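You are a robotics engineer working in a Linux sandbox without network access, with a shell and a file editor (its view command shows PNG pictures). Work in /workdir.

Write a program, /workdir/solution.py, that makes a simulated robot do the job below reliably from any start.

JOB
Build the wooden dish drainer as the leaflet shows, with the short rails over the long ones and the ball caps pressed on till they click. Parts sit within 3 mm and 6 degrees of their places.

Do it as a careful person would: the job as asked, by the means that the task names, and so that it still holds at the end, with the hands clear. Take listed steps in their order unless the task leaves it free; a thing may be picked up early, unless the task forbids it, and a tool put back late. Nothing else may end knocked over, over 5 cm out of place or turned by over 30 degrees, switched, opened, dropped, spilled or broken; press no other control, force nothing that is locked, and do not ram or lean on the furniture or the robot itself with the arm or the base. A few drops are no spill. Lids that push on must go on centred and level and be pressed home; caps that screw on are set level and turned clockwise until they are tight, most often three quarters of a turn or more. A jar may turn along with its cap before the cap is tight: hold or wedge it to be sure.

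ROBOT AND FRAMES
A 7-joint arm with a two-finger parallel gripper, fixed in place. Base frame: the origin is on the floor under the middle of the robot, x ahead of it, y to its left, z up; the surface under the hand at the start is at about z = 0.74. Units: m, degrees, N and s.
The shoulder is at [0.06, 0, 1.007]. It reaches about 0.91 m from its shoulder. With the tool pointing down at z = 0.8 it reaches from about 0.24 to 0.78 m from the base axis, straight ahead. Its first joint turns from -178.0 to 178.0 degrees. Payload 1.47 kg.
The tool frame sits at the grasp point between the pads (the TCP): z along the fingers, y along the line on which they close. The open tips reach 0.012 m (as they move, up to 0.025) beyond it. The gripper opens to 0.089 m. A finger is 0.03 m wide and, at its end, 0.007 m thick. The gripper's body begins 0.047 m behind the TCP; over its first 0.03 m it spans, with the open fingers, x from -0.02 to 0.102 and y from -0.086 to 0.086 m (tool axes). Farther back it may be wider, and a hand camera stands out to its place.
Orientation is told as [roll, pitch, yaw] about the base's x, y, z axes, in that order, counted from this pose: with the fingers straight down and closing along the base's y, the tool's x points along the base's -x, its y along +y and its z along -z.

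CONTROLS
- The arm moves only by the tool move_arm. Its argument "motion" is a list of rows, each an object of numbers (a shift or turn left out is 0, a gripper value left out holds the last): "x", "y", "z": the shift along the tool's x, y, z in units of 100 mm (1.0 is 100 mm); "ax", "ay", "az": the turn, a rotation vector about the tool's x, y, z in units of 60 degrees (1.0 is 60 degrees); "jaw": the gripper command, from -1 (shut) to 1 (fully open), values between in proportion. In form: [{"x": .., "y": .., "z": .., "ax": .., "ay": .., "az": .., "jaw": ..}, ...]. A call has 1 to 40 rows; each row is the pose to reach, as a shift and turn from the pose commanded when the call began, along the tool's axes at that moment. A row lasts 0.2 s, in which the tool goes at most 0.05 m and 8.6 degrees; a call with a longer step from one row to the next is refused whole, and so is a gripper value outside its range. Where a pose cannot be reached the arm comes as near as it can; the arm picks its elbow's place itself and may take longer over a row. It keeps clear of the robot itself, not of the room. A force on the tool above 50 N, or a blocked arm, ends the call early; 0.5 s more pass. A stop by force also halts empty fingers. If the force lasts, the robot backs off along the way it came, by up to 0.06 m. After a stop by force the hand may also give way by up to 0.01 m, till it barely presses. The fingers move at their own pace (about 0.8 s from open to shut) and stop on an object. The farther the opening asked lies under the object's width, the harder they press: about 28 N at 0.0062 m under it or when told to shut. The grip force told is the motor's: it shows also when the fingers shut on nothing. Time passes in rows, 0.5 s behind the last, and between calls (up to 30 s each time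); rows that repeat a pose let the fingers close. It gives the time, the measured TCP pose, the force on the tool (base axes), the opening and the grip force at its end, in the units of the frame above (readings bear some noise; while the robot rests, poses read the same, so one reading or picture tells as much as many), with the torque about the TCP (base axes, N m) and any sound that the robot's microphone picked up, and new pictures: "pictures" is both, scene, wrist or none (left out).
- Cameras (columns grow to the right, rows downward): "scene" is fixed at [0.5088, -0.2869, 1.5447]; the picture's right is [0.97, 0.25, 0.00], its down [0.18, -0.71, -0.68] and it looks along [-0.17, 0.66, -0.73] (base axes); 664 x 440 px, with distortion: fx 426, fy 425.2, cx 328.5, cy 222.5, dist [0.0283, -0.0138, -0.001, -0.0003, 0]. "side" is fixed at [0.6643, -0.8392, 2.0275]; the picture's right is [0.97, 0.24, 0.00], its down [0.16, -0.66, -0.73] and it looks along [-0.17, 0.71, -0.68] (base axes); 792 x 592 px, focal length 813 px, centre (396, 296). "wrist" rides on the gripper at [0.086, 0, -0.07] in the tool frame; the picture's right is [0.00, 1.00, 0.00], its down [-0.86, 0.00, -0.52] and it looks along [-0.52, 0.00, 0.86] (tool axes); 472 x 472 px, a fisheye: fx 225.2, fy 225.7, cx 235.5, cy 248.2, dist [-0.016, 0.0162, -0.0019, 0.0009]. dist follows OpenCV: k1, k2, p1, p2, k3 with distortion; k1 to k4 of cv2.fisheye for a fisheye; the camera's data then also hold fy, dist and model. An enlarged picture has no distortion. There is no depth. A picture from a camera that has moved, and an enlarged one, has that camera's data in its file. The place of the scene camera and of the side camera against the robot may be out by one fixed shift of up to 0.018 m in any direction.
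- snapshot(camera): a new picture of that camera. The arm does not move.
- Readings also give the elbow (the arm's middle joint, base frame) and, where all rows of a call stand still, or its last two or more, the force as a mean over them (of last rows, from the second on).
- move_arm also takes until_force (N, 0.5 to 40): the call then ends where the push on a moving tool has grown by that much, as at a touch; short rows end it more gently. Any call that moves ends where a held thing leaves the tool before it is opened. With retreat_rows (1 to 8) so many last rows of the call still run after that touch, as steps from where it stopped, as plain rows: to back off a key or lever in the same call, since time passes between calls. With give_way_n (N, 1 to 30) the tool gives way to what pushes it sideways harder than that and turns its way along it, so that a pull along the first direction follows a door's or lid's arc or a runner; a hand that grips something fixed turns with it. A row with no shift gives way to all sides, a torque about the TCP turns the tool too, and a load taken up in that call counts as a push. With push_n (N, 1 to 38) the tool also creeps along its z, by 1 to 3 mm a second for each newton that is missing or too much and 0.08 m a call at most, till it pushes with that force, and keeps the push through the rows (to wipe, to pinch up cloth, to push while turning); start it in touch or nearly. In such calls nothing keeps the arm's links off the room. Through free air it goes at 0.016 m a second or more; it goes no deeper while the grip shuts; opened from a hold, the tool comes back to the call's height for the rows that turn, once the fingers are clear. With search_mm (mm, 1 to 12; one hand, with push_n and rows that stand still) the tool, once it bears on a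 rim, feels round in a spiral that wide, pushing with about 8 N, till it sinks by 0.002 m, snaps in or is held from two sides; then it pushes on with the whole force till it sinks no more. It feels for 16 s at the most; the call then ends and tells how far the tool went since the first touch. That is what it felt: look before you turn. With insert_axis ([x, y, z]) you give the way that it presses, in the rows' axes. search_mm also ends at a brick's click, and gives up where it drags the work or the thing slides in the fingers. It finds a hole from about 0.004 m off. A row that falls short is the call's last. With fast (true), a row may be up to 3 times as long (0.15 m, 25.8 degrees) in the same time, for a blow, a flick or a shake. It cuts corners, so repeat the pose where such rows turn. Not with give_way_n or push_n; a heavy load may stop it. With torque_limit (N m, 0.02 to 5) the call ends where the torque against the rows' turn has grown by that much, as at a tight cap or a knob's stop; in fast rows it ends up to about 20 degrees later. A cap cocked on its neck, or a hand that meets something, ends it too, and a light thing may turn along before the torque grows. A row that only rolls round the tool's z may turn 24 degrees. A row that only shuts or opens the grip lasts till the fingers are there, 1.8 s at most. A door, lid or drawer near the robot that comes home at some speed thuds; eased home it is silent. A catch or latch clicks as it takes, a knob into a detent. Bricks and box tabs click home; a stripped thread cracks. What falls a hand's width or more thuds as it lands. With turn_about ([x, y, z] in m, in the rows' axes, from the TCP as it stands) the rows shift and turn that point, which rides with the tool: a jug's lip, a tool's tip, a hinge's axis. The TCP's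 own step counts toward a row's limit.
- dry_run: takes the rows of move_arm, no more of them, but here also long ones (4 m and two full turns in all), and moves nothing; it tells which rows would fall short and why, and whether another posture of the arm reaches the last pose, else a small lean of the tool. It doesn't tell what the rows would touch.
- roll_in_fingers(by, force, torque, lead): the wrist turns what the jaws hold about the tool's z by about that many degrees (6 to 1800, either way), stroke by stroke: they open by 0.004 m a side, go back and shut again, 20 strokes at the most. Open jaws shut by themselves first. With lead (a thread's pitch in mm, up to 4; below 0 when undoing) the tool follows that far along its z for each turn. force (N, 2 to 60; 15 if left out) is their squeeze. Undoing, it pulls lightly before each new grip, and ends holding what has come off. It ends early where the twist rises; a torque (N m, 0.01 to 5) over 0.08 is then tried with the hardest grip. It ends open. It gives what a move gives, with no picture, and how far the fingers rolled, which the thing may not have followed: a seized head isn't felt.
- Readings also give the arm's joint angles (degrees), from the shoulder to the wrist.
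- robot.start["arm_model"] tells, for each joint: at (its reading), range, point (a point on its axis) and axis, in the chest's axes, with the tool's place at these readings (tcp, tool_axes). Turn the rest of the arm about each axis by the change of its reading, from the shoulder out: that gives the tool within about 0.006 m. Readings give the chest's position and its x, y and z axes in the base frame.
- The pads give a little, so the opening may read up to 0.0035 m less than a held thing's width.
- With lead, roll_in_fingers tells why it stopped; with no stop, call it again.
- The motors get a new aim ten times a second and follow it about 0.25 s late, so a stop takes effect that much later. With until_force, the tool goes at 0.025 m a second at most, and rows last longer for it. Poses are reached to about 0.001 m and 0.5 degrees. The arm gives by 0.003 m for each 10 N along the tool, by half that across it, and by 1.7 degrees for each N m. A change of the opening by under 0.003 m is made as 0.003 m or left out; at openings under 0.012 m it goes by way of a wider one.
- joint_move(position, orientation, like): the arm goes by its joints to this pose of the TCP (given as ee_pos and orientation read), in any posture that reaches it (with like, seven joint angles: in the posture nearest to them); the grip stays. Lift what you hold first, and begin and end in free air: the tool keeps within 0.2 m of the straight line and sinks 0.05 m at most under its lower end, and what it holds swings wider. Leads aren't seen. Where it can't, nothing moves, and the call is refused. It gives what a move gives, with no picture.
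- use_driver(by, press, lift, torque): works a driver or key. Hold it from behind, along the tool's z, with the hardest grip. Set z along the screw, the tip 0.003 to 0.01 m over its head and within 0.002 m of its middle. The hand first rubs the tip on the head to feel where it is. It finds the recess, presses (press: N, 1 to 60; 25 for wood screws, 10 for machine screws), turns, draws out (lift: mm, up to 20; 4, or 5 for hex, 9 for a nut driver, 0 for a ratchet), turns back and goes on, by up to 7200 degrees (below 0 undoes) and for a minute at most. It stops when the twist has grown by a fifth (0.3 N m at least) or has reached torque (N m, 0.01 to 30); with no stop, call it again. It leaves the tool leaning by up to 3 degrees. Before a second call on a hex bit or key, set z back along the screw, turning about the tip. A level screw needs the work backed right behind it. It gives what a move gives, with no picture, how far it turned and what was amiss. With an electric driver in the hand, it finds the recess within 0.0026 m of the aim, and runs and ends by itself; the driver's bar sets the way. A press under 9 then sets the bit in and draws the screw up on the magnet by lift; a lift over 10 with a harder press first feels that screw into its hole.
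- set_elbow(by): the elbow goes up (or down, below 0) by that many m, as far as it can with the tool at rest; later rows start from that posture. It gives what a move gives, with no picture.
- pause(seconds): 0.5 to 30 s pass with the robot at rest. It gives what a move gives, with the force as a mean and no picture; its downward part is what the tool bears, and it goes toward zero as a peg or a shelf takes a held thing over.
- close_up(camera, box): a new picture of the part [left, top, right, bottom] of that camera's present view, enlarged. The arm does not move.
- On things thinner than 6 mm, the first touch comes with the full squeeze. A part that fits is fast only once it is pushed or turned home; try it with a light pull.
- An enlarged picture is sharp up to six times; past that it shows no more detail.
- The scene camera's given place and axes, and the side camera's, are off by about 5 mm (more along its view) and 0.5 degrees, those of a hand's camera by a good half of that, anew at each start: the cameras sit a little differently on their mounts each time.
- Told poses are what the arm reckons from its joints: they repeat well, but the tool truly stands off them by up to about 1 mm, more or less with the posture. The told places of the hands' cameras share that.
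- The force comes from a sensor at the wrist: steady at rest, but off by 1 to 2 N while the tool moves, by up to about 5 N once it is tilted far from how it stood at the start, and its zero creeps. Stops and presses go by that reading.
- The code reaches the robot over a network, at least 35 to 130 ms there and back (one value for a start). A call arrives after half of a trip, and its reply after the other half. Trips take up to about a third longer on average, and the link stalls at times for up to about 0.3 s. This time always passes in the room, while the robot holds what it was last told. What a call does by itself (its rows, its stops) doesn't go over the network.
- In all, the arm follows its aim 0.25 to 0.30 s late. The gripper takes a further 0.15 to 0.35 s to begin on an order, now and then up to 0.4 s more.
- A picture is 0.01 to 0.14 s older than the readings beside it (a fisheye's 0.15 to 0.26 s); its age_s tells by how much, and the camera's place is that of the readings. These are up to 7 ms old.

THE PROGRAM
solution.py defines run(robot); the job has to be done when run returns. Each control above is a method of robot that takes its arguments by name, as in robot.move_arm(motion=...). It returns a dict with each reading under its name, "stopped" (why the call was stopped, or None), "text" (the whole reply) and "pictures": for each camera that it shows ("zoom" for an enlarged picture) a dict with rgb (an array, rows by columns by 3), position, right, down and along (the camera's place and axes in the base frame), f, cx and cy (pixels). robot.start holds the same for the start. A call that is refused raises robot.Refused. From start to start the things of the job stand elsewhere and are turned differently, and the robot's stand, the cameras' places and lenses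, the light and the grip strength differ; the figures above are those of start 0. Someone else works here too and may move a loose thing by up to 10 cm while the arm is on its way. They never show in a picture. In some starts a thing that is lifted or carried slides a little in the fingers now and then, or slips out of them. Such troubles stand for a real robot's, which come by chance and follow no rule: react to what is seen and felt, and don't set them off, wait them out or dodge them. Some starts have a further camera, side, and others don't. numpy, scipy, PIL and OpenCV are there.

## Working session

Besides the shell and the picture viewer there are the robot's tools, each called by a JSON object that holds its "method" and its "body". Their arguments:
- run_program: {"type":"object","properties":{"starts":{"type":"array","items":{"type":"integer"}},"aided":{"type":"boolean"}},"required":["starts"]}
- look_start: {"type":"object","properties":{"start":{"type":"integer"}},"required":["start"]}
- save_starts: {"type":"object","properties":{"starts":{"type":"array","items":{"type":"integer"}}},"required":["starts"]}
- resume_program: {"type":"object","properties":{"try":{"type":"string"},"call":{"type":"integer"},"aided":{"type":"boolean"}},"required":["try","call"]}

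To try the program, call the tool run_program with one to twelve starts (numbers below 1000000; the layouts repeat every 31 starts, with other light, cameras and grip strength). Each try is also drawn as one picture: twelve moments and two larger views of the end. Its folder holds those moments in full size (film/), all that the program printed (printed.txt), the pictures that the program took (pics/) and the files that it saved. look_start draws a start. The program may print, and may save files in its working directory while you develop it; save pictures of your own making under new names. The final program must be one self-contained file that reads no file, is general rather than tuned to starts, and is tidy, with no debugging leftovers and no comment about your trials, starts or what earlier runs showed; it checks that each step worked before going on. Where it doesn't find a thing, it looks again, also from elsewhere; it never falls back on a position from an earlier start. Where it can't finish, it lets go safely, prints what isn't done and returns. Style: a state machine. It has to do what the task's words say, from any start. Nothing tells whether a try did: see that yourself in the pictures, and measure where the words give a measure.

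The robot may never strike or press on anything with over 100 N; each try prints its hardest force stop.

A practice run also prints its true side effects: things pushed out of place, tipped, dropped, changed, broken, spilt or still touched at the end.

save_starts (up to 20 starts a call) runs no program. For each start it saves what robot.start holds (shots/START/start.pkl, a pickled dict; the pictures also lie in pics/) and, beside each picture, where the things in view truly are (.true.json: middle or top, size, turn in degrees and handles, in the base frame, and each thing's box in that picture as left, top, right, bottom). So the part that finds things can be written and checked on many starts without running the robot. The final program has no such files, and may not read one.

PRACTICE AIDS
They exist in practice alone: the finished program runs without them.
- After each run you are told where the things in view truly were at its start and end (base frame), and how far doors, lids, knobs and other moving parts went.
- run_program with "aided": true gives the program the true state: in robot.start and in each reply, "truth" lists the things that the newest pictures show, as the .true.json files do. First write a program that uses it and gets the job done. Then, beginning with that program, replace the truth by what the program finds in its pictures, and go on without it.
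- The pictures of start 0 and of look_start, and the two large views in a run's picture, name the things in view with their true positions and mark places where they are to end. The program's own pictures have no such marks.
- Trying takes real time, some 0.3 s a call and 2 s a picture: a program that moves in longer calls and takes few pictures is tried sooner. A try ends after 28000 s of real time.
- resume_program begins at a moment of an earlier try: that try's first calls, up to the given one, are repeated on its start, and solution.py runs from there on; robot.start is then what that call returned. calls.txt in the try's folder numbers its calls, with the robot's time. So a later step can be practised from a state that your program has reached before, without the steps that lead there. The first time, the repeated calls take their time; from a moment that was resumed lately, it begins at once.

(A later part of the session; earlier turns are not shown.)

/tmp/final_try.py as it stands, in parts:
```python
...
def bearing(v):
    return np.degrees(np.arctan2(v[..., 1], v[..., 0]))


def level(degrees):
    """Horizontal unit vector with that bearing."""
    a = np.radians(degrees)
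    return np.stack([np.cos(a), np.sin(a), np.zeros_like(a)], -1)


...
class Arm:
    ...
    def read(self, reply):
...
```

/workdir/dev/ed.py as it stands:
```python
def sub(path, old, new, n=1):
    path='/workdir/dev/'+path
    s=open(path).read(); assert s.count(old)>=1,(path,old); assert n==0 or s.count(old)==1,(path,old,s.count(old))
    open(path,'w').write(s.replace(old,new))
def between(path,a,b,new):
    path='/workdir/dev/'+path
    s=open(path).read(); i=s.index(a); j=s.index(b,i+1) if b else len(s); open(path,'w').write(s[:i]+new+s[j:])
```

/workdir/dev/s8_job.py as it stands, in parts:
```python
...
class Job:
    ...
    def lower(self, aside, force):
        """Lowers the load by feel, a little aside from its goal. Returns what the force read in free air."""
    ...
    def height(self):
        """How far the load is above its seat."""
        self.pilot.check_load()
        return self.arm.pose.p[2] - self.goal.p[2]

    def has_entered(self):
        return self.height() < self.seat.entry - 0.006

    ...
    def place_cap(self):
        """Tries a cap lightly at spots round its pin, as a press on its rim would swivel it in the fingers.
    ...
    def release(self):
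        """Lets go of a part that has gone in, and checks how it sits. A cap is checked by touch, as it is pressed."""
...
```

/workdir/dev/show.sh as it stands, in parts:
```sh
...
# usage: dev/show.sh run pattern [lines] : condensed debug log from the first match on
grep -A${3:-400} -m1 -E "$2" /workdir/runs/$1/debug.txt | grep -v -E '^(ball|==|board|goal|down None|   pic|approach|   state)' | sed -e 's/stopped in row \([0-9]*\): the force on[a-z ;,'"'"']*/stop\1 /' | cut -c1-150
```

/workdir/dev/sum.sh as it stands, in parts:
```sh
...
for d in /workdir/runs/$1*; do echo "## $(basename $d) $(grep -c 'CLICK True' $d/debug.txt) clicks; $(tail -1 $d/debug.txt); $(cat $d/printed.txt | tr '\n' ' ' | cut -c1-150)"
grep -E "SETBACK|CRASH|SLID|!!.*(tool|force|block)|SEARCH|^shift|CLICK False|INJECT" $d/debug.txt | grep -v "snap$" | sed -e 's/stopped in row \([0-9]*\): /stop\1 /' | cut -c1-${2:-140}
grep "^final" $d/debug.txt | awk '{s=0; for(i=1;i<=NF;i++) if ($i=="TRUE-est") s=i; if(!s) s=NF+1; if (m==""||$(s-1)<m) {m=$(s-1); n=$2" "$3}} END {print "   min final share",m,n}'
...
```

{"method": "resume_program", "body": {"try": "025_start100", "call": 294, "aided": true}}

```text
start 100: the program ran to its end; ended at 956 s after 218 calls; force stops 0; side effects: none; picture: runs/030_start100/film.png
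truly, at the start (base frame, m): drilled drainer board middle [0.474, 0.413, 0.752], turned -49.0 degrees; plate peg middle [0.605, 0.187, 0.807], turned -45.0 degrees; plate peg middle [0.654, 0.138, 0.807], turned -45.0 degrees; plate peg middle [0.704, 0.088, 0.807], turned -45.0 degrees; plate peg middle [0.647, 0.23, 0.807], turned -45.0 degrees; plate peg middle [0.697, 0.18, 0.807], turned -45.0 degrees; plate peg middle [0.746, 0.131, 0.807], turned -45.0 degrees; corner post middle [0.692, 0.298, 0.8], turned -45.0 degrees; corner post middle [0.733, 0.257, 0.8], turned -45.0 degrees; corner post middle [0.774, 0.216, 0.8], turned -45.0 degrees; corner post middle [0.815, 0.175, 0.8], turned -45.0 degrees; long rail middle [0.17, 0.682, 0.767], turned 41.0 degrees; short rail middle [0.207, 0.64, 0.767], turned 41.0 degrees; long rail middle [0.243, 0.597, 0.767], turned 41.0 degrees; short rail middle [0.28, 0.555, 0.767], turned 41.0 degrees; cutlery pot middle [0.633, 0.032, 0.807], turned -45.0 degrees
truly, at the end (base frame, m): drilled drainer board middle [0.474, 0.413, 0.752], turned -49.0 degrees; plate peg middle [0.475, 0.472, 0.801], turned 41.0 degrees; plate peg middle [0.386, 0.454, 0.801], turned -5.0 degrees; plate peg middle [0.444, 0.387, 0.801], turned 41.0 degrees; plate peg middle [0.447, 0.505, 0.801], turned -4.0 degrees; plate peg middle [0.504, 0.439, 0.801], turned 41.0 degrees; plate peg middle [0.415, 0.42, 0.801], turned 56.0 degrees; corner post middle [0.465, 0.58, 0.794], turned 86.0 degrees; corner post middle [0.638, 0.38, 0.794], turned -4.0 degrees; corner post middle [0.311, 0.447, 0.794], turned -49.0 degrees; corner post middle [0.483, 0.246, 0.794], turned -93.0 degrees; long rail middle [0.397, 0.347, 0.815],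 turned 131.0 degrees; short rail middle [0.56, 0.313, 0.825], turned 41.0 degrees; long rail middle [0.552, 0.48, 0.815], turned 131.0 degrees; short rail middle [0.388, 0.513, 0.825], turned 41.0 degrees; cutlery pot middle [0.522, 0.358, 0.801], turned -94.0 degrees
The dish drainer is built.
```

{"method": "resume_program", "body": {"try": "025_start102", "call": 300, "aided": true}}

```text
start 102: the program ran to its end; ended at 846 s after 185 calls; force stops 0; side effects: none; picture: runs/031_start102/film.png
truly, at the start (base frame, m): drilled drainer board middle [0.32, 0.48, 0.752], turned -51.0 degrees; plate peg middle [0.499, 0.293, 0.807], turned -45.0 degrees; plate peg middle [0.548, 0.244, 0.807], turned -45.0 degrees; plate peg middle [0.598, 0.194, 0.807], turned -45.0 degrees; plate peg middle [0.541, 0.336, 0.807], turned -45.0 degrees; plate peg middle [0.59, 0.286, 0.807], turned -45.0 degrees; plate peg middle [0.64, 0.237, 0.807], turned -45.0 degrees; corner post middle [0.586, 0.404, 0.8], turned -45.0 degrees; corner post middle [0.627, 0.363, 0.8], turned -45.0 degrees; corner post middle [0.668, 0.322, 0.8], turned -45.0 degrees; corner post middle [0.709, 0.281, 0.8], turned -45.0 degrees; long rail middle [0.051, 0.762, 0.767], turned 42.0 degrees; short rail middle [0.088, 0.721, 0.767], turned 42.0 degrees; long rail middle [0.125, 0.679, 0.767], turned 42.0 degrees; short rail middle [0.162, 0.637, 0.767], turned 42.0 degrees; cutlery pot middle [0.528, 0.181, 0.807], turned 105.0 degrees
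truly, at the end (base frame, m): drilled drainer board middle [0.32, 0.48, 0.752], turned -51.0 degrees; plate peg middle [0.294, 0.574, 0.801], turned -6.0 degrees; plate peg middle [0.351, 0.506, 0.801], turned -6.0 degrees; plate peg middle [0.261, 0.489, 0.801], turned 24.0 degrees; plate peg middle [0.322, 0.539, 0.801], turned 25.0 degrees; plate peg middle [0.233, 0.523, 0.801], turned -6.0 degrees; plate peg middle [0.289, 0.455, 0.801], turned 40.0 degrees; corner post middle [0.315, 0.647, 0.794], turned 55.0 degrees; corner post middle [0.483, 0.443, 0.794], turned 25.0 degrees; corner post middle [0.157, 0.518, 0.794], turned 40.0 degrees; corner post middle [0.325, 0.314, 0.794], turned 39.0 degrees; long rail middle [0.241, 0.416, 0.815], turned 129.0 degrees; short rail middle [0.404, 0.379, 0.825], turned -141.0 degrees; long rail middle [0.399, 0.546, 0.815], turned 129.0 degrees; short rail middle [0.236, 0.582, 0.825], turned 39.0 degrees; cutlery pot middle [0.366, 0.426, 0.801], turned -141.0 degrees
The dish drainer is built.
```

```bash
cd /workdir; for d in runs/029* runs/030* runs/031*; do echo $d; grep -E "^(== (place|insert|check)|in |PRESS|pin|touch|CLICK|SETB|SLID)" $d/debug.txt | sed -e 's/stopped in row//; s/: the force on//' | cut -c1-110; done
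```

```text
runs/029_start99
pin post [0.393  0.6088 0.748 ] [ 0.35 -0.85  0.   -0.15 -0.04  0.  ] 78 0.6842
== place_cap ball cap 528.2 [ 55.6  41.6   9.7  72.7 -10.8  56.9  20. ]
in  7 [-0.2794 -0.5687 -0.1281] [-0.03 -0.11  0.74]
touch [ 0.1489 -0.0082 -0.9293] False
CLICK True [ 2.65  4.19 -2.23] [-0.73 -2.29 17.05]
pin post [0.5859 0.4297 0.748 ] [-0.01 -0.75  0.   -0.32  0.27  0.  ] 67 0.7128
== place_cap ball cap 597.7 [ 27.9  45.5  25.   67.5 -29.3  69.4 -96.6]
in  5 [ 0.65 -0.1   7.8 ] [-0.81 -0.92  3.77]
in  8 [ 0.8516 -0.2975 -0.0956] [ 0.12 -0.02  0.66]
touch [ 0.8323  0.1053 -1.2044] False
CLICK True [ 3.43  2.71 -2.7 ] [-1.25 -1.46 17.5 ]
pin post [0.255  0.4601 0.748 ] [0.01 0.05 0.   0.23 0.06 0.  ] 54 0.6429
== place_cap ball cap 676.4 [ 42.1  11.4  26.1 116.8  -6.2  53.1   8.8]
in  4 [0.4  0.28 8.25] [ 0.1  -0.11  0.06]
in  4 [ 0.6  -0.32  8.05] [0.   0.06 0.35]
in  8 [-0.3031  0.7824  0.2514] [-0.13 -0.15  1.2 ]
touch [ 0.4975  0.0141 -0.9044] False
CLICK True [ 1.2   3.21 -2.2 ] [-1.54 -3.96 18.84]
pin post [0.4491 0.2805 0.748 ] [-0.16 -0.05  0.    0.25 -0.02  0.  ] 70 0.7368
== place_cap ball cap 749.4 [ 23.6   6.7  12.3 122.1  -1.4  51.    4.4]
in  7 [-0.3475  0.0754  0.6297] [-0.25 -0.21  0.64]
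touch [ 0.0852  0.3582 -1.1044] False
CLICK True [ 2.69  2.06 -2.5 ] [-3.92 -2.64 18.76]
SLID cutlery pot [0.4723 0.3961 0.8484] [-0.58  0.21 -2.47  0.09 -0.24 -0.01] 240 0.5031
== insert cutlery pot 813.5 [40.8 20.6  3.2 92.7 -1.  66.9 86.6]
in  10: the force o [-0.6492  0.2066 -0.502 ] [-0.13 -0.03  0.12]
runs/030_start100
pin post [0.4655 0.5791 0.748 ] [ 0.28 -0.73  0.    0.17 -0.02  0.  ] 82 0.713
== place_cap ball cap 572.3 [ 67.3  47.9 -20.   63.7  14.1  61.1   8.1]
in  5 [ 0.21 -0.28  7.64] [ 0.01  0.51 -0.55]
in  8 [ 0.4107 -0.2795  0.3354] [ 0.06 -0.19  1.05]
touch [ 0.8208  0.1843 -0.7293] False
CLICK True [ 3.32  3.68 -1.93] [-1.26 -1.6  17.03]
pin post [0.6373 0.3787 0.748 ] [-0.16 -0.91  0.   -0.05 -0.09  0.  ] 79 0.693
== place_cap ball cap 649.0 [ 61.   47.9 -42.7  73.5  34.   60.8  -9.3]
in  5 [-0.15 -0.21  7.8 ] [-0.13 -0.11 -0.23]
in  5 [0.25 0.29 8.2 ] [-0.03  0.27  0.75]
in  8 [-0.252   0.5854  0.1962] [-0.17 -0.04  1.02]
touch [ 0.8153  0.389  -0.6293] False
CLICK True [ 4.42  1.89 -2.03] [-2.25 -0.78 17.42]
pin post [0.3113 0.4464 0.748 ] [-0.01 -0.06  0.    0.51 -0.18  0.  ] 65 0.7738
== place_cap ball cap 732.4 [ 47.6  13.1  13.9 113.8  -4.   53.6   8.3]
in  4 [0.09 0.01 8.35] [ 0.01 -0.12  0.14]
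in  5 [1.09 0.91 8.25] [-0.14  0.08  0.18]
in  5 [-0.41  0.61  8.65] [ 0.08 -0.17  0.08]
in  4 [ 0.59 -1.09  8.75] [-0.06  0.25  0.09]
in  5 [0.79 1.21 8.35] [-0.01  0.17  0.08]
in  5 [-0.71 -0.19  8.85] [ 0.04 -0.07  0.01]
in  4 [ 2.09 -0.49  9.55] [ 0.15 -0.02  0.4 ]
in  4 [-1.01  1.11  8.85] [ 0.28 -0.08  0.44]
in  4 [-0.61 -1.49 10.05] [-0.07 -0.1  -0.12]
in  4 [1.19 1.31 8.55] [-0.06  0.07  0.18]
in  5 [-1.61  0.11  9.65] [ 0.11  0.11 -0.06]
in  4 [ 1.79 -1.19  9.85] [-0.1  -0.35  0.61]
SETBACK Setback('a ball cap does not go in') 
pin post [0.3108 0.4462 0.748 ] [ 0.05 -0.04  0.    0.37 -0.    0.  ] 53 0.631
== place_cap ball cap 777.7 [ 46.2  12.7  15.2 114.3  -3.7  53.2   7.5]
in  8 [ 0.0278 -0.0028 -0.0285] [-0.15 -0.3   0.97]
touch [ 0.4739  0.6179 -0.7044] False
CLICK True [ 1.67  2.72 -2.2 ] [-1.92 -3.39 18.33]
pin post [0.482  0.2463 0.748 ] [ 0.11  0.11  0.   -0.08 -0.17  0.  ] 89 0.7607
== place_cap ball cap 863.4 [ 61.1  30.8 -29.3  91.4  -3.4  85.3 142.4]
in  8 [0.1459 0.3967 0.2614] [-0.11 -0.15  0.97]
touch [ 0.3594  0.6297 -1.1044] False
CLICK True [ 2.86  1.83 -2.2 ] [-3.28 -2.21 18.48]
SLID cutlery pot [0.5198 0.3577 0.8508] [ 2.18  0.27 -0.8  -0.    1.13 -0.01] 260 0.5372
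== insert cutlery pot 929.1 [ 54.4  24.3 -21.2  89.1  10.2  68.6  79.8]
in  10: the force o [-0.2763  0.3139  0.9543] [-1.02  0.62 -0.25]
runs/031_start102
pin post [0.3155 0.6478 0.748 ] [ 0.01  0.    0.    0.41 -0.03  0.  ] 115 0.7986
== place_cap ball cap 528.7 [  50.4   49.1   10.6   64.5   34.7   68.5 -100.4]
in  8 [ 0.2986 -0.0012  0.2413] [-0.34 -0.23  1.27]
touch [ 0.1755  0.3443 -0.3293] False
CLICK True [ 2.38  4.64 -2.13] [-0.73 -2.01 17.46]
pin post [0.4821 0.4434 0.748 ] [ 0.2  -0.65  0.    0.27 -0.07  0.  ] 96 0.7934
== place_cap ball cap 602.3 [ 78.3  41.3 -44.9  82.5  29.8  68.1  -9.8]
in  5 [-0.24  0.25  8.16] [-0.15 -0.57 -0.39]
in  5 [ 0.06 -0.45  7.86] [0.15 0.4  0.17]
in  8 [-0.5402 -0.0536  0.058 ] [-0.24 -0.1   0.93]
touch [ 0.3681  0.1151 -0.8044] False
CLICK True [ 3.77  2.32 -1.9 ] [-1.51 -1.86 18.18]
pin post [0.1575 0.5184 0.748 ] [-0.08 -0.06  0.    0.52  0.11  0.  ] 60 0.625
== place_cap ball cap 679.3 [83.  22.7 -6.2 98.2  6.6 68.6 19.9]
in  4 [0.38 0.4  8.45] [-0.23 -0.14 -0.25]
in  5 [0.88 0.5  7.95] [-0.11  0.1   0.25]
in  7 [-1.0208  0.3993  0.8465] [ 0.   -0.08  0.32]
touch [-0.1357  0.3092 -0.6044] True
CLICK True [ 0.96  5.41 -0.4 ] [-0.46 -1.68 18.77]
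pin post [0.3251 0.3143 0.748 ] [ 0.25 -0.04  0.    0.45 -0.08  0.  ] 68 0.7727
== place_cap ball cap 751.1 [ 67.2  -5.7 -16.8 136.3  -2.7  49.1  -2.3]
in  4 [-0.06  0.56  8.55] [ 0.01 -0.26  0.15]
in  4 [0.74 0.66 8.05] [ 0.12  0.23 -0.13]
in  8 [-0.7649  0.5614  0.5536] [0.   0.42 0.49]
touch [-0.1776  0.4738 -0.6044] False
CLICK True [ 1.82  2.87 -1.9 ] [-2.03 -3.68 19.23]
SLID cutlery pot [0.3663 0.4251 0.8485] [-0.29 -0.36 -2.36 -0.04  0.13  0.  ] 241 0.4839
== insert cutlery pot 819.1 [ 64.8  11.5 -11.3 105.5   2.3  63.5 -76.7]
in  10: the force o [ 0.8543  0.2548 -0.6545] [-0.34 -0.57  1.55]
```

```bash
cd /workdir && python3 - <<'E'
exec(open('/workdir/dev/ed.py').read())
between('s8_job.py','''    def place_cap(self):''','''    def release(self):''','''    def place_cap(self):
        """Tries a cap lightly at spots round the one where it sank most; a press would swivel it in the fingers.

        The first spot lies a little inward, since the arm yields outward as it bears on something.
        """
        inward = bearing(self.arm.shoulder - self.goal.p)
        aside, tries = 0.0004 * level(inward), []
        while len(tries) < 12 and not self.has_entered():
            self.lower(aside, 4)
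            tries.append((self.height(), aside))
            aside = min(tries, key=lambda tried: tried[0])[1] + 0.0006 * level(inward + 137.5 * len(tries))
        return self.release

''')
E
ls runs/025_start100 | grep -v "^f[0-9]"; ls runs | tail -3; ls -la /workdir
```

```text
calls.txt
debug.txt
film
film.png
fits.pkl
pics
printed.txt
solution.py
states.txt
029_start99
030_start100
031_start102
total 188
drwxr-xr-x 11 agent agent   4096 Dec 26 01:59 .
drwxr-xr-x 22 root  root    4096 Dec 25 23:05 ..
drwxr-xr-x  2 agent agent   4096 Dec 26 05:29 __pycache__
drwxr-xr-x  2 agent agent   4096 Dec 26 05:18 dev
drwxr-xr-x  2 agent agent   4096 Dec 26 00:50 dev_bak_0050
drwxr-xr-x  2 agent agent   4096 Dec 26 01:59 dev_bak_0200
-rw-r--r--  1 agent agent    655 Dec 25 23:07 mont.py
drwxr-xr-x  2 agent agent   4096 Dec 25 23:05 pics
drwxr-xr-x 90 agent agent   4096 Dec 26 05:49 runs
drwxr-xr-x 14 agent agent   4096 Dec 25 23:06 shots
-rw-r--r--  1 agent agent 132678 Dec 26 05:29 solution.py
drwxr-xr-x  3 agent agent   4096 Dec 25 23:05 start0
drwxr-xr-x  2 agent agent   4096 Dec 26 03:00 v
```

```bash
cd /workdir; ls; ls dev; wc -l dev/s[0-9]*.py
```

```text
__pycache__
dev
dev_bak_0050
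dev_bak_0200
mont.py
pics
runs
shots
solution.py
start0
v
base.py
build.sh
cases.py
dbg.py
e1.py
e10.py
e11.py
e12.py
e2.py
e3.py
e4.py
e5.py
e6.py
e7.py
e8.py
e9.py
ed.py
final.py
final.sh
fits.py
meas1.py
meas2.py
off.py
par.sh
r_state.py
resume.py
s0_head.py
s1_geom.py
s2_view.py
s3_edges.py
s4_arm.py
s5_things.py
s6_pilot.py
s7_eyes.py
s8_job.py
show.sh
slides.py
st.py
sum.sh
t1.py
t10.py
t11.py
t12.py
t13.py
t14.py
t15.py
t16.py
t2.py
t3.py
t4.py
t5.py
t6.py
t7.py
t8.py
t9.py
x_ball.py
x_search.py
    10 dev/s0_head.py
    82 dev/s1_geom.py
    89 dev/s2_view.py
   237 dev/s3_edges.py
   187 dev/s4_arm.py
   462 dev/s5_things.py
   292 dev/s6_pilot.py
   358 dev/s7_eyes.py
   442 dev/s8_job.py
  2159 total
```

```bash
cd /workdir; cat dev/s8_job.py
```

```text
# ---------------------------------------------------------------- the job

class Job:
    """The state machine. Each state is a method that returns the next state, or None at the end."""

    SETBACKS_PER_STEP, SHIFTS_PER_STEP, PRESSES_PER_CAP, INSPECTIONS = 24, 14, 3, 3

    def __init__(self, robot):
        self.robot = robot
        self.arm, self.world = Arm(robot), World()
        self.pilot = Pilot(self.arm, self.world)
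        self.eyes = Eyes(robot, self.arm, self.world, self.pilot)
        self.seat = self.part = self.hold = self.rest = self.goal = None
        self.setbacks = self.shifts = self.misses = self.jams = self.presses = self.inspections = 0
        self.is_board_checked = False
        self.last_seen, self.hunts = None, 0
        self.trouble, self.dead_ends, self.flaws = "", [], []

    def run(self):
        state = self.find_board
        while state:
            dbg('==', state.__name__, self.part and self.part.kind.name, self.arm.reply['time_s'], self.arm.joints)
            try:
                state = state()
            except (Setback, self.robot.Refused, ValueError, IndexError, cv2.error) as error:
                dbg('SETBACK', repr(error), '' if isinstance(error, Setback) else traceback.format_exc())
                self.trouble = str(error)
                self.setbacks += 1
                if self.setbacks > self.SETBACKS_PER_STEP + 2:
                    state = self.report
                else:
                    state = self.recover

    # -- getting to know the table

    def overlook(self, heading, radius=0.40):
        return Pose(at_height(self.arm.shoulder + radius * level(heading), 1.1), tool_axes(heading, 18))

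    def find_board(self):
        """Finds the board in the first pictures, or else by looking round, and confirms it from above."""
        arm, board = self.arm, self.world.board
        heading = bearing(arm.pose.p - arm.shoulder)
        if self.setbacks:
            heading = (0, 50, -50, 100, -100)[(self.setbacks - 1) % 5]
            arm.jump(self.overlook(heading))
            views = [self.eyes.wide()]
        else:
            views = [View(picture, np.zeros(6)) for picture in self.robot.start["pictures"].values()]
        found = [search_flat([view], BOARD_EDGES, BOARD_TOP, arm.shoulder + 0.3 * level(heading), 0.65,
                             np.arange(0, 360, 3), 0.004)[0] for view in views]
        guess = max(found, key=lambda option: option[0])[1]
        arm.jump(self.overlook(bearing(guess.p - arm.shoulder), 0.38))
        arm.run([arm.aim] * 2)
        score, fit = self.eyes.find_base(board, [self.eyes.wide()], guess.p, 0.12)
        if score < 0.4:
            raise Setback("the board is not in sight")
        board.pose = fit.pose
        return self.survey

    def survey(self):
        """Calibrates the camera on the board and maps the leaflet, the trays and the loose parts."""
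        world, eyes = self.world, self.eyes
        middle = world.board.pose.p
        heading = bearing(middle - self.arm.shoulder)
        views = []
        for side in (0, 38, -38):
            self.pilot.travel(self.overlook(heading + side + 9 * np.sin(2 * self.setbacks)))
            views.append(eyes.wide())
        world.leaflet = search_flat(views, LEAFLET_EDGES, TABLE, middle + 0.22 * level(heading), 0.25,
                                    heading + np.arange(-150, -29, 3), 0.005, tint=(0, 0, 1))[0][1]
        near = []
        for twist, lean in ((-80, 0), (80, 0), (0, 14)):
            self.pilot.travel(eyes.aimed_at(middle, twist, lean, 0.27))
            near += eyes.look(0.01, world.board.pose([(x, y, 0) for x, y in CORNER_HOLES]))
        eyes.calibrate(views + near)
        dbg('fix', eyes.fix, world.board.pose.p, world.board.pose.yaw)
        if not eyes.track(world.board, near):
            raise Setback("the board has moved")
        for tray in (world.peg_tray, world.rail_tray):
            score, fit = eyes.find_base(tray, views, middle, 0.5)
            if score < 0.3 or fit.share < 0.3:
                raise Setback(f"the {tray.name} is not in sight")
            tray.pose = fit.pose
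        world.stock()

        views += near[::2]
        pot = Part(POT, world.peg_tray.pose @ Pose(TRAY_POT), status=ROUGH)
        pot.pose = eyes.search(pot, views[:3], pot.middle, 0.06)[0][1]
        world.parts.append(pot)
        dbg('pot', pot.pose.p, pot.tilt, dbg_truth('pot', pot.middle))
        world.parts += [Part(CAP, CAP.pose_at(ball, Z), status=ROUGH) for ball in eyes.balls(views, middle, 0.55)[:4]]
        return self.choose

    def choose(self):
        """Takes up the leaflet's next step."""
        if self.part and self.part.seat and self.part.kind is CAP and not self.part.is_pressed:
            return self.press_cap
        seat = next(iter(self.world.empty_seats()), None)
        if seat is None:
            return self.inspect
        if seat is not self.seat:
            self.seat, self.part = seat, None
            self.setbacks = self.shifts = self.misses = self.jams = self.presses = 0
            self.dead_ends, self.arm.clicked = [], False
            self.arm.raise_elbow()
        if self.part is None or self.part.seat:
            loose = [part for part in self.world.parts if part.kind is seat.kind and not part.seat]
            if loose:
                self.part = min(loose, key=lambda part: np.linalg.norm(part.middle - self.world.board.pose.p))
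            else:
                self.part = Part(seat.kind, self.world.peg_tray.pose)
                self.world.parts.append(self.part)
                self.lose(self.part.pose)
        return {KNOWN: self.approach, ROUGH: self.study, LOST: self.hunt}[self.part.status]

    # -- finding a part

    def lose(self, pose):
        """Notes that the part has to be searched for."""
        part = self.part
        part.pose, part.status, part.seat = pose, LOST, None
        if self.last_seen is None:
            self.last_seen, self.hunts = at_height(part.middle, TRAY_TOP + 0.02), 0

    def hunt(self):
        """Searches for a part that was dropped or moved: where it was last seen, and by turns all round there."""
        part, eyes = self.part, self.eyes
        centre = self.last_seen + 0.17 * level(137.0 * self.hunts) * (self.hunts > 1 and self.hunts % 4 != 1)
        self.hunts += 1
        views = eyes.circle(centre, 0.26, part, lambda wide: [])
        if part.base and not eyes.track(part.base, views):
            part.base = None
        eyes.track(self.world.board, views)
        found = eyes.candidates(part, views, centre)
        dbg('hunt', centre, [(round(s, 2), p(part.kind.middle).round(3)) for s, p in found[:4]])
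        if not found:
            raise Setback(f"a {part.kind.name} cannot be found")

        def promise(option):
            middle = option[1](part.kind.middle)
            return option[0] - 0.15 * sum(np.linalg.norm(middle - point) < 0.03 for point in self.dead_ends)

        part.pose, part.status = max(found, key=promise)[1], ROUGH
        return self.study

    def study(self):
        """Looks closely at a part from three sides, to learn just how it stands or lies."""
        part, kind, eyes = self.part, self.part.kind, self.eyes
        views = eyes.circle(part.middle, 0.16 if kind is CAP else 0.22, part, lambda wide: eyes.spot(part, wide))
        eyes.track(self.world.board, views)
        pose = eyes.measure(part, views)
        if pose is None:
            self.dead_ends.append(part.middle)
            self.lose(part.pose)
            raise Setback(f"a {kind.name} is not where it was")
        part.pose, part.status, self.last_seen = pose, KNOWN, None
        part.seat = self.world.seat_under(part)
        part.base = self.world.board if part.seat else None
        return self.choose

    # -- handling a part

    def approach(self):
        """Chooses a grasp, goes over it and checks the part's place from there."""
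        part, kind = self.part, self.part.kind
        if self.shifts > self.SHIFTS_PER_STEP:
            self.trouble = f"a {kind.name} cannot be brought into a good hold"
            return self.withdraw
        cost, hold, self.pilot.width, opening, self.rest = self.pilot.plan(part, self.world.board.pose @ self.seat.pose)
        if hold is None or self.misses >= 3:
            return self.push
        dbg('shift' if self.rest else 'hold', cost, self.arm.polar(hold), opening)
        self.misses += 1
        self.pilot.travel(hold, opening)
        views = self.eyes.look(kind.width, *part.ends())
        frame = Pose(part.middle)
        spread = [3, 3, 0, 0, 0, 0 if kind.is_round and part.tilt < 1 else 2]
        fit = self.eyes.fit_part(part, views, spread, (0.005, 0.002, 0.001), frame)
        dbg_fit('approach', part, views, fit)
        if fit.share < 0.3:
            part.status = ROUGH
            raise Setback(f"a {kind.name} is not where it was")
        self.hold, part.pose = fit.pose @ part.pose.inverse() @ hold, fit.pose
        return self.pick

    def push(self):
        """Pushes a part that lies too tight to be taken out into the open."""
        arm, part = self.arm, self.part
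        stroke = self.pilot.plan_push(part)
        self.shifts, self.misses, part.status = self.shifts + 1, 0, ROUGH
        if stroke is None:
            raise Setback(f"a {part.kind.name} lies where the hand cannot get at it")
        start, end, shift, is_rolling = stroke
        dbg('PUSH', is_rolling, part.middle, shift * 1000, arm.polar(start))
        self.pilot.travel(start)
        arm.grip(0)
        if arm.line(start, 0.005, rest=2, until_force=5):
            raise Setback(f"the hand met something on its way to a {part.kind.name}")
        if is_rolling:
            idle = arm.force
            arm.line(start.shifted(-0.008 * Z), 0.002, until_force=2)
            arm.line(arm.aim.shifted(2 * shift), 0.002, push_n=3, insert_axis=(-arm.aim.R[2]).tolist())
            dbg('   pushed', arm.reply['stopped'], (arm.pose.p - end.p) * 1000, arm.force - idle)
            arm.ease(idle)
        else:
            stopped = arm.line(end, 0.005, rest=1, until_force=6)
            dbg('   pushed', stopped and stopped[:20], (arm.pose.p - end.p) * 1000, arm.force)
            shift = shift + (arm.pose.p - end.p) * [1, 1, 0]
            arm.line(start, 0.008)
        part.pose, part.base = part.pose.shifted(shift), None
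        self.pilot.rise()
        return self.study

    def pick(self):
        arm, part = self.arm, self.part
        part.status = ROUGH
        arm.line(Pose(at_height(self.hold.p, arm.aim.p[2] - 0.005), self.hold.R), 0.005)
        stopped = arm.line(self.hold, 0.005, rest=1, until_force=6)
        dbg('down', stopped, (arm.pose.p - self.hold.p) * 1000, arm.force)
        if stopped and arm.pose.p[2] - self.hold.p[2] > 0.002:
            raise Setback(f"the hand met something on its way to a {part.kind.name}")
        grip = arm.pose.inverse() @ part.pose
        arm.grip(0)
        dbg('shut', arm.gap, arm.force, arm.torque)
        if not self.pilot.holds():
            arm.grip(max(arm.gap, self.pilot.width) + 0.005)
            raise Setback(f"the fingers missed a {part.kind.name}")
        self.pilot.load, self.pilot.grip = part, grip.shifted(-grip(part.kind.middle)[1] * Y)
        part.base, part.status, self.misses = None, KNOWN, 0
        self.pilot.rise(0.03)
        return self.set_down if self.rest else self.carry

    def set_down(self):
        """Puts the load on a free spot, from where it can be taken in a better way."""
        arm, part = self.arm, self.part
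        self.pilot.travel(self.rest)
        self.shifts += 1
        stopped = arm.line(self.rest.shifted(-0.006 * Z), 0.003, until_force=3)
        dbg('rest', stopped, (arm.pose.p - self.rest.p) * 1000, arm.force)
        self.pilot.let_go()
        part.status = ROUGH
        self.pilot.rise()
        return self.study

    def carry(self):
        """Brings the load over its seat. A cap stops a little short of it, so that it does not hide its pin."""
        goal = self.pilot.placing_pose(self.world.board.pose @ self.seat.pose)
        if goal is None:
            self.rest = self.pilot.plan_rest()
            raise Setback(f"a {self.part.kind.name} cannot be brought to its place as it is held")
        dbg('goal', self.arm.polar(goal))
        standoff = 0.025 * Z - 0.018 * level(goal.yaw) if self.part.kind is CAP else 0.012 * Z
        self.pilot.travel(goal.shifted(self.seat.entry * Z + standoff))
        return self.align

    def align(self):
        """Measures the board and the load in the same pictures."""
        arm, part, kind, seat, board = self.arm, self.part, self.part.kind, self.seat, self.world.board
        part.pose, before = arm.pose @ self.pilot.grip, board.pose
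        groups = part.ends()
        if kind.is_round:
            groups = [[part.pose.p, (board.pose @ seat.pose)(seat.entry * Z)], [part.pose(kind.height * Z)]]
        views = self.eyes.look(kind.width, *groups)
        is_confirmed, self.is_board_checked = self.is_board_checked, False
        if not self.eyes.track(board, views) and not is_confirmed:
            return self.check_board
        if before.gap_to(board.pose)[0] > 0.008:
            return self.carry
        self.pilot.grip = arm.pose.inverse() @ self.eyes.fit_load(views).pose
        target = self.eyes.target(seat, views)
        if not self.pilot.is_ready(target):
            return self.carry
        self.goal = self.pilot.aligned(target)
        arm.line(Pose(at_height(self.goal.p, arm.aim.p[2] - 0.002), self.goal.R), 0.005)
        return self.place_cap if kind is CAP else self.insert

    def check_board(self):
        """Looks for the board from three sides."""
        board = self.world.board
        if not self.eyes.track(board, self.eyes.circle(board.pose.p, 0.27, None, lambda wide: [])):
            raise Setback("the board is not where it was")
        self.is_board_checked = True
        return self.carry

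    def lower(self, aside, force):
        """Lowers the load by feel, a little aside from its goal. Returns what the force read in free air."""
        arm, goal = self.arm, self.goal.shifted(aside)
        arm.line(goal.shifted((self.seat.entry + 0.003) * Z), 0.004, rest=2)
        arm.resync()
        idle = arm.force
        stopped = arm.line(goal.shifted(-0.008 * Z), 0.003, until_force=force)
        dbg('in', (stopped or '')[:30], (arm.pose.p - self.goal.p) * 1000, arm.force - idle)
        return idle

    def height(self):
        """How far the load is above its seat."""
        self.pilot.check_load()
        return self.arm.pose.p[2] - self.goal.p[2]

    def has_entered(self):
        return self.height() < self.seat.entry - 0.006

    def insert(self):
        """Lowers the load. If it catches on the rim, it is pressed lightly and left to find its way."""
        arm = self.arm
        idle = self.lower(np.zeros(3), 5)
        if self.height() > 0.003:
            arm.press(9, 8, give_way_n=1.5)
            dbg('PRESS', arm.reply['stopped'], (arm.pose.p - self.goal.p) * 1000, arm.force - idle)
            arm.ease(idle)
        if self.jams and not self.has_entered():
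            arm.press(8, 3, search_mm=4)
            dbg('SEARCH', arm.reply['stopped'], (arm.pose.p - self.goal.p) * 1000, arm.force - idle)
            arm.ease(idle)
        return self.release

    def place_cap(self):
        """Tries a cap lightly at spots round the one where it sank most; a press would swivel it in the fingers.

        The first spot lies a little inward, since the arm yields outward as it bears on something.
        """
        inward = bearing(self.arm.shoulder - self.goal.p)
        aside, tries = 0.0004 * level(inward), []
        while len(tries) < 12 and not self.has_entered():
            self.lower(aside, 4)
            tries.append((self.height(), aside))
            aside = min(tries, key=lambda tried: tried[0])[1] + 0.0006 * level(inward + 137.5 * len(tries))
        return self.release

    def release(self):
        """Lets go of a part that has gone in, and checks how it sits. A cap is checked by touch, as it is pressed."""
        part, board = self.part, self.world.board
        if not self.has_entered():
            self.jams += 1
            raise Setback(f"a {part.kind.name} does not go in")
        felt_home = abs(self.height()) < 0.0025
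        self.pilot.let_go()
        part.pose, part.status = board.pose @ self.seat.pose, ROUGH
        self.pilot.rise()
        part.base = board
        if part.kind is not CAP:
            views = self.eyes.look(0.03, *part.ends())
            self.eyes.track(board, views)
            shares = [share for share, _ in self.eyes.socketed(part, views, part.middle, 0.005)]
            dbg('seated', part.kind.name, *shares)
            if max(shares, default=0) < 0.35 or not felt_home:
                return self.study
        part.seat, part.status = self.seat, KNOWN
        return self.choose

    def press_cap(self):
        """Presses on a cap with the shut fingers till it clicks. One that has caught on its pin is taken off again."""
        arm, cap = self.arm, self.part
        tool = self.pilot.pressing_pose(cap)
        self.pilot.travel(tool)
        arm.grip(0)
        arm.line(tool.shifted(0.011 * Z), 0.005, rest=2)
        idle = arm.force
        arm.line(tool.shifted(-0.008 * Z), 0.002, until_force=3)
        dbg('touch', (arm.pose.p - tool.p) * 1000, arm.clicked)
        height = arm.pose.p[2] - tool.p[2]
        if height < -0.005:
            self.lose(cap.pose)
            raise Setback("a ball cap is not felt on its post")
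        if height > 0.002:
            cap.pose, cap.seat, cap.status = cap.pose.shifted(height * Z), None, ROUGH
            raise Setback("a ball cap has caught on its pin")
        arm.press(22, 10)
        if not arm.clicked:
            arm.press(34, 10)
        dbg('CLICK', arm.clicked, (arm.pose.p - tool.p) * 1000, arm.force - idle)
        arm.ease(idle)
        self.pilot.rise()
        self.presses += 1
        cap.is_pressed = arm.clicked or self.presses >= self.PRESSES_PER_CAP
        if cap.is_pressed and not arm.clicked:
            self.flaws.append("a ball cap did not click")
        return self.choose

    # -- setbacks and the end

    def recover(self):
        """Gets the hand into free air, finds out whether it still has its load, and takes up the step again."""
        arm, pilot = self.arm, self.pilot
        arm.wait(1.0)
        if pilot.load and not pilot.holds():
            self.lose(arm.pose @ pilot.grip)
            pilot.load = None
            arm.wait(2.0)
        arm.resync()
        pilot.rise()
        if self.setbacks > self.SETBACKS_PER_STEP:
            return self.give_up
        if not self.world.parts:
            return self.find_board
        if pilot.load and self.jams >= 3:
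            self.rest, self.jams = pilot.plan_rest(), 1
        if pilot.load:
            return self.set_down if self.rest else self.carry
        return self.choose

    def inspect(self):
        """Looks the finished drainer over from three sides, and goes back to a peg or pot that is out of place."""
        world = self.world
        self.inspections += 1
        views = self.eyes.circle(world.board.pose(0.05 * Z), 0.27, None, lambda wide: [])
        self.eyes.track(world.board, views)
        astray = [part for part in world.parts if part.seat and self.eyes.is_astray(part, views)]
        unpinned = [part for part in astray if part.kind in (PEG, POT)]
        if unpinned and self.inspections < self.INSPECTIONS:
            for part in unpinned:
                part.seat, part.status = None, ROUGH
            return self.choose
        self.flaws += [f"a {part.kind.name} seems out of place" for part in astray]
        return self.withdraw

    def give_up(self):
        """Sets down what the hand holds."""
        if self.pilot.load:
            self.rest = self.pilot.plan_rest() or self.arm.aim
            self.pilot.travel(self.rest)
            self.arm.line(self.arm.aim.shifted(-0.2 * Z), 0.005, until_force=3)
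            self.pilot.let_go()
            self.pilot.rise()
        return self.withdraw

    def withdraw(self):
        self.pilot.travel(self.overlook(bearing(self.arm.pose.p - self.arm.shoulder), 0.34), FULL_GAP)
        return self.report

    def report(self):
        missing = [seat.kind.name for seat in self.world.empty_seats()]
        if missing:
            counts = ", ".join(f"{missing.count(name)} x {name}" for name in dict.fromkeys(missing))
            self.flaws.append(f"{counts} still to be fitted ({self.trouble})")
        print(f"Not done: {'; '.join(self.flaws)}." if self.flaws else "The dish drainer is built.")


def run(robot):
    Job(robot).run()
```

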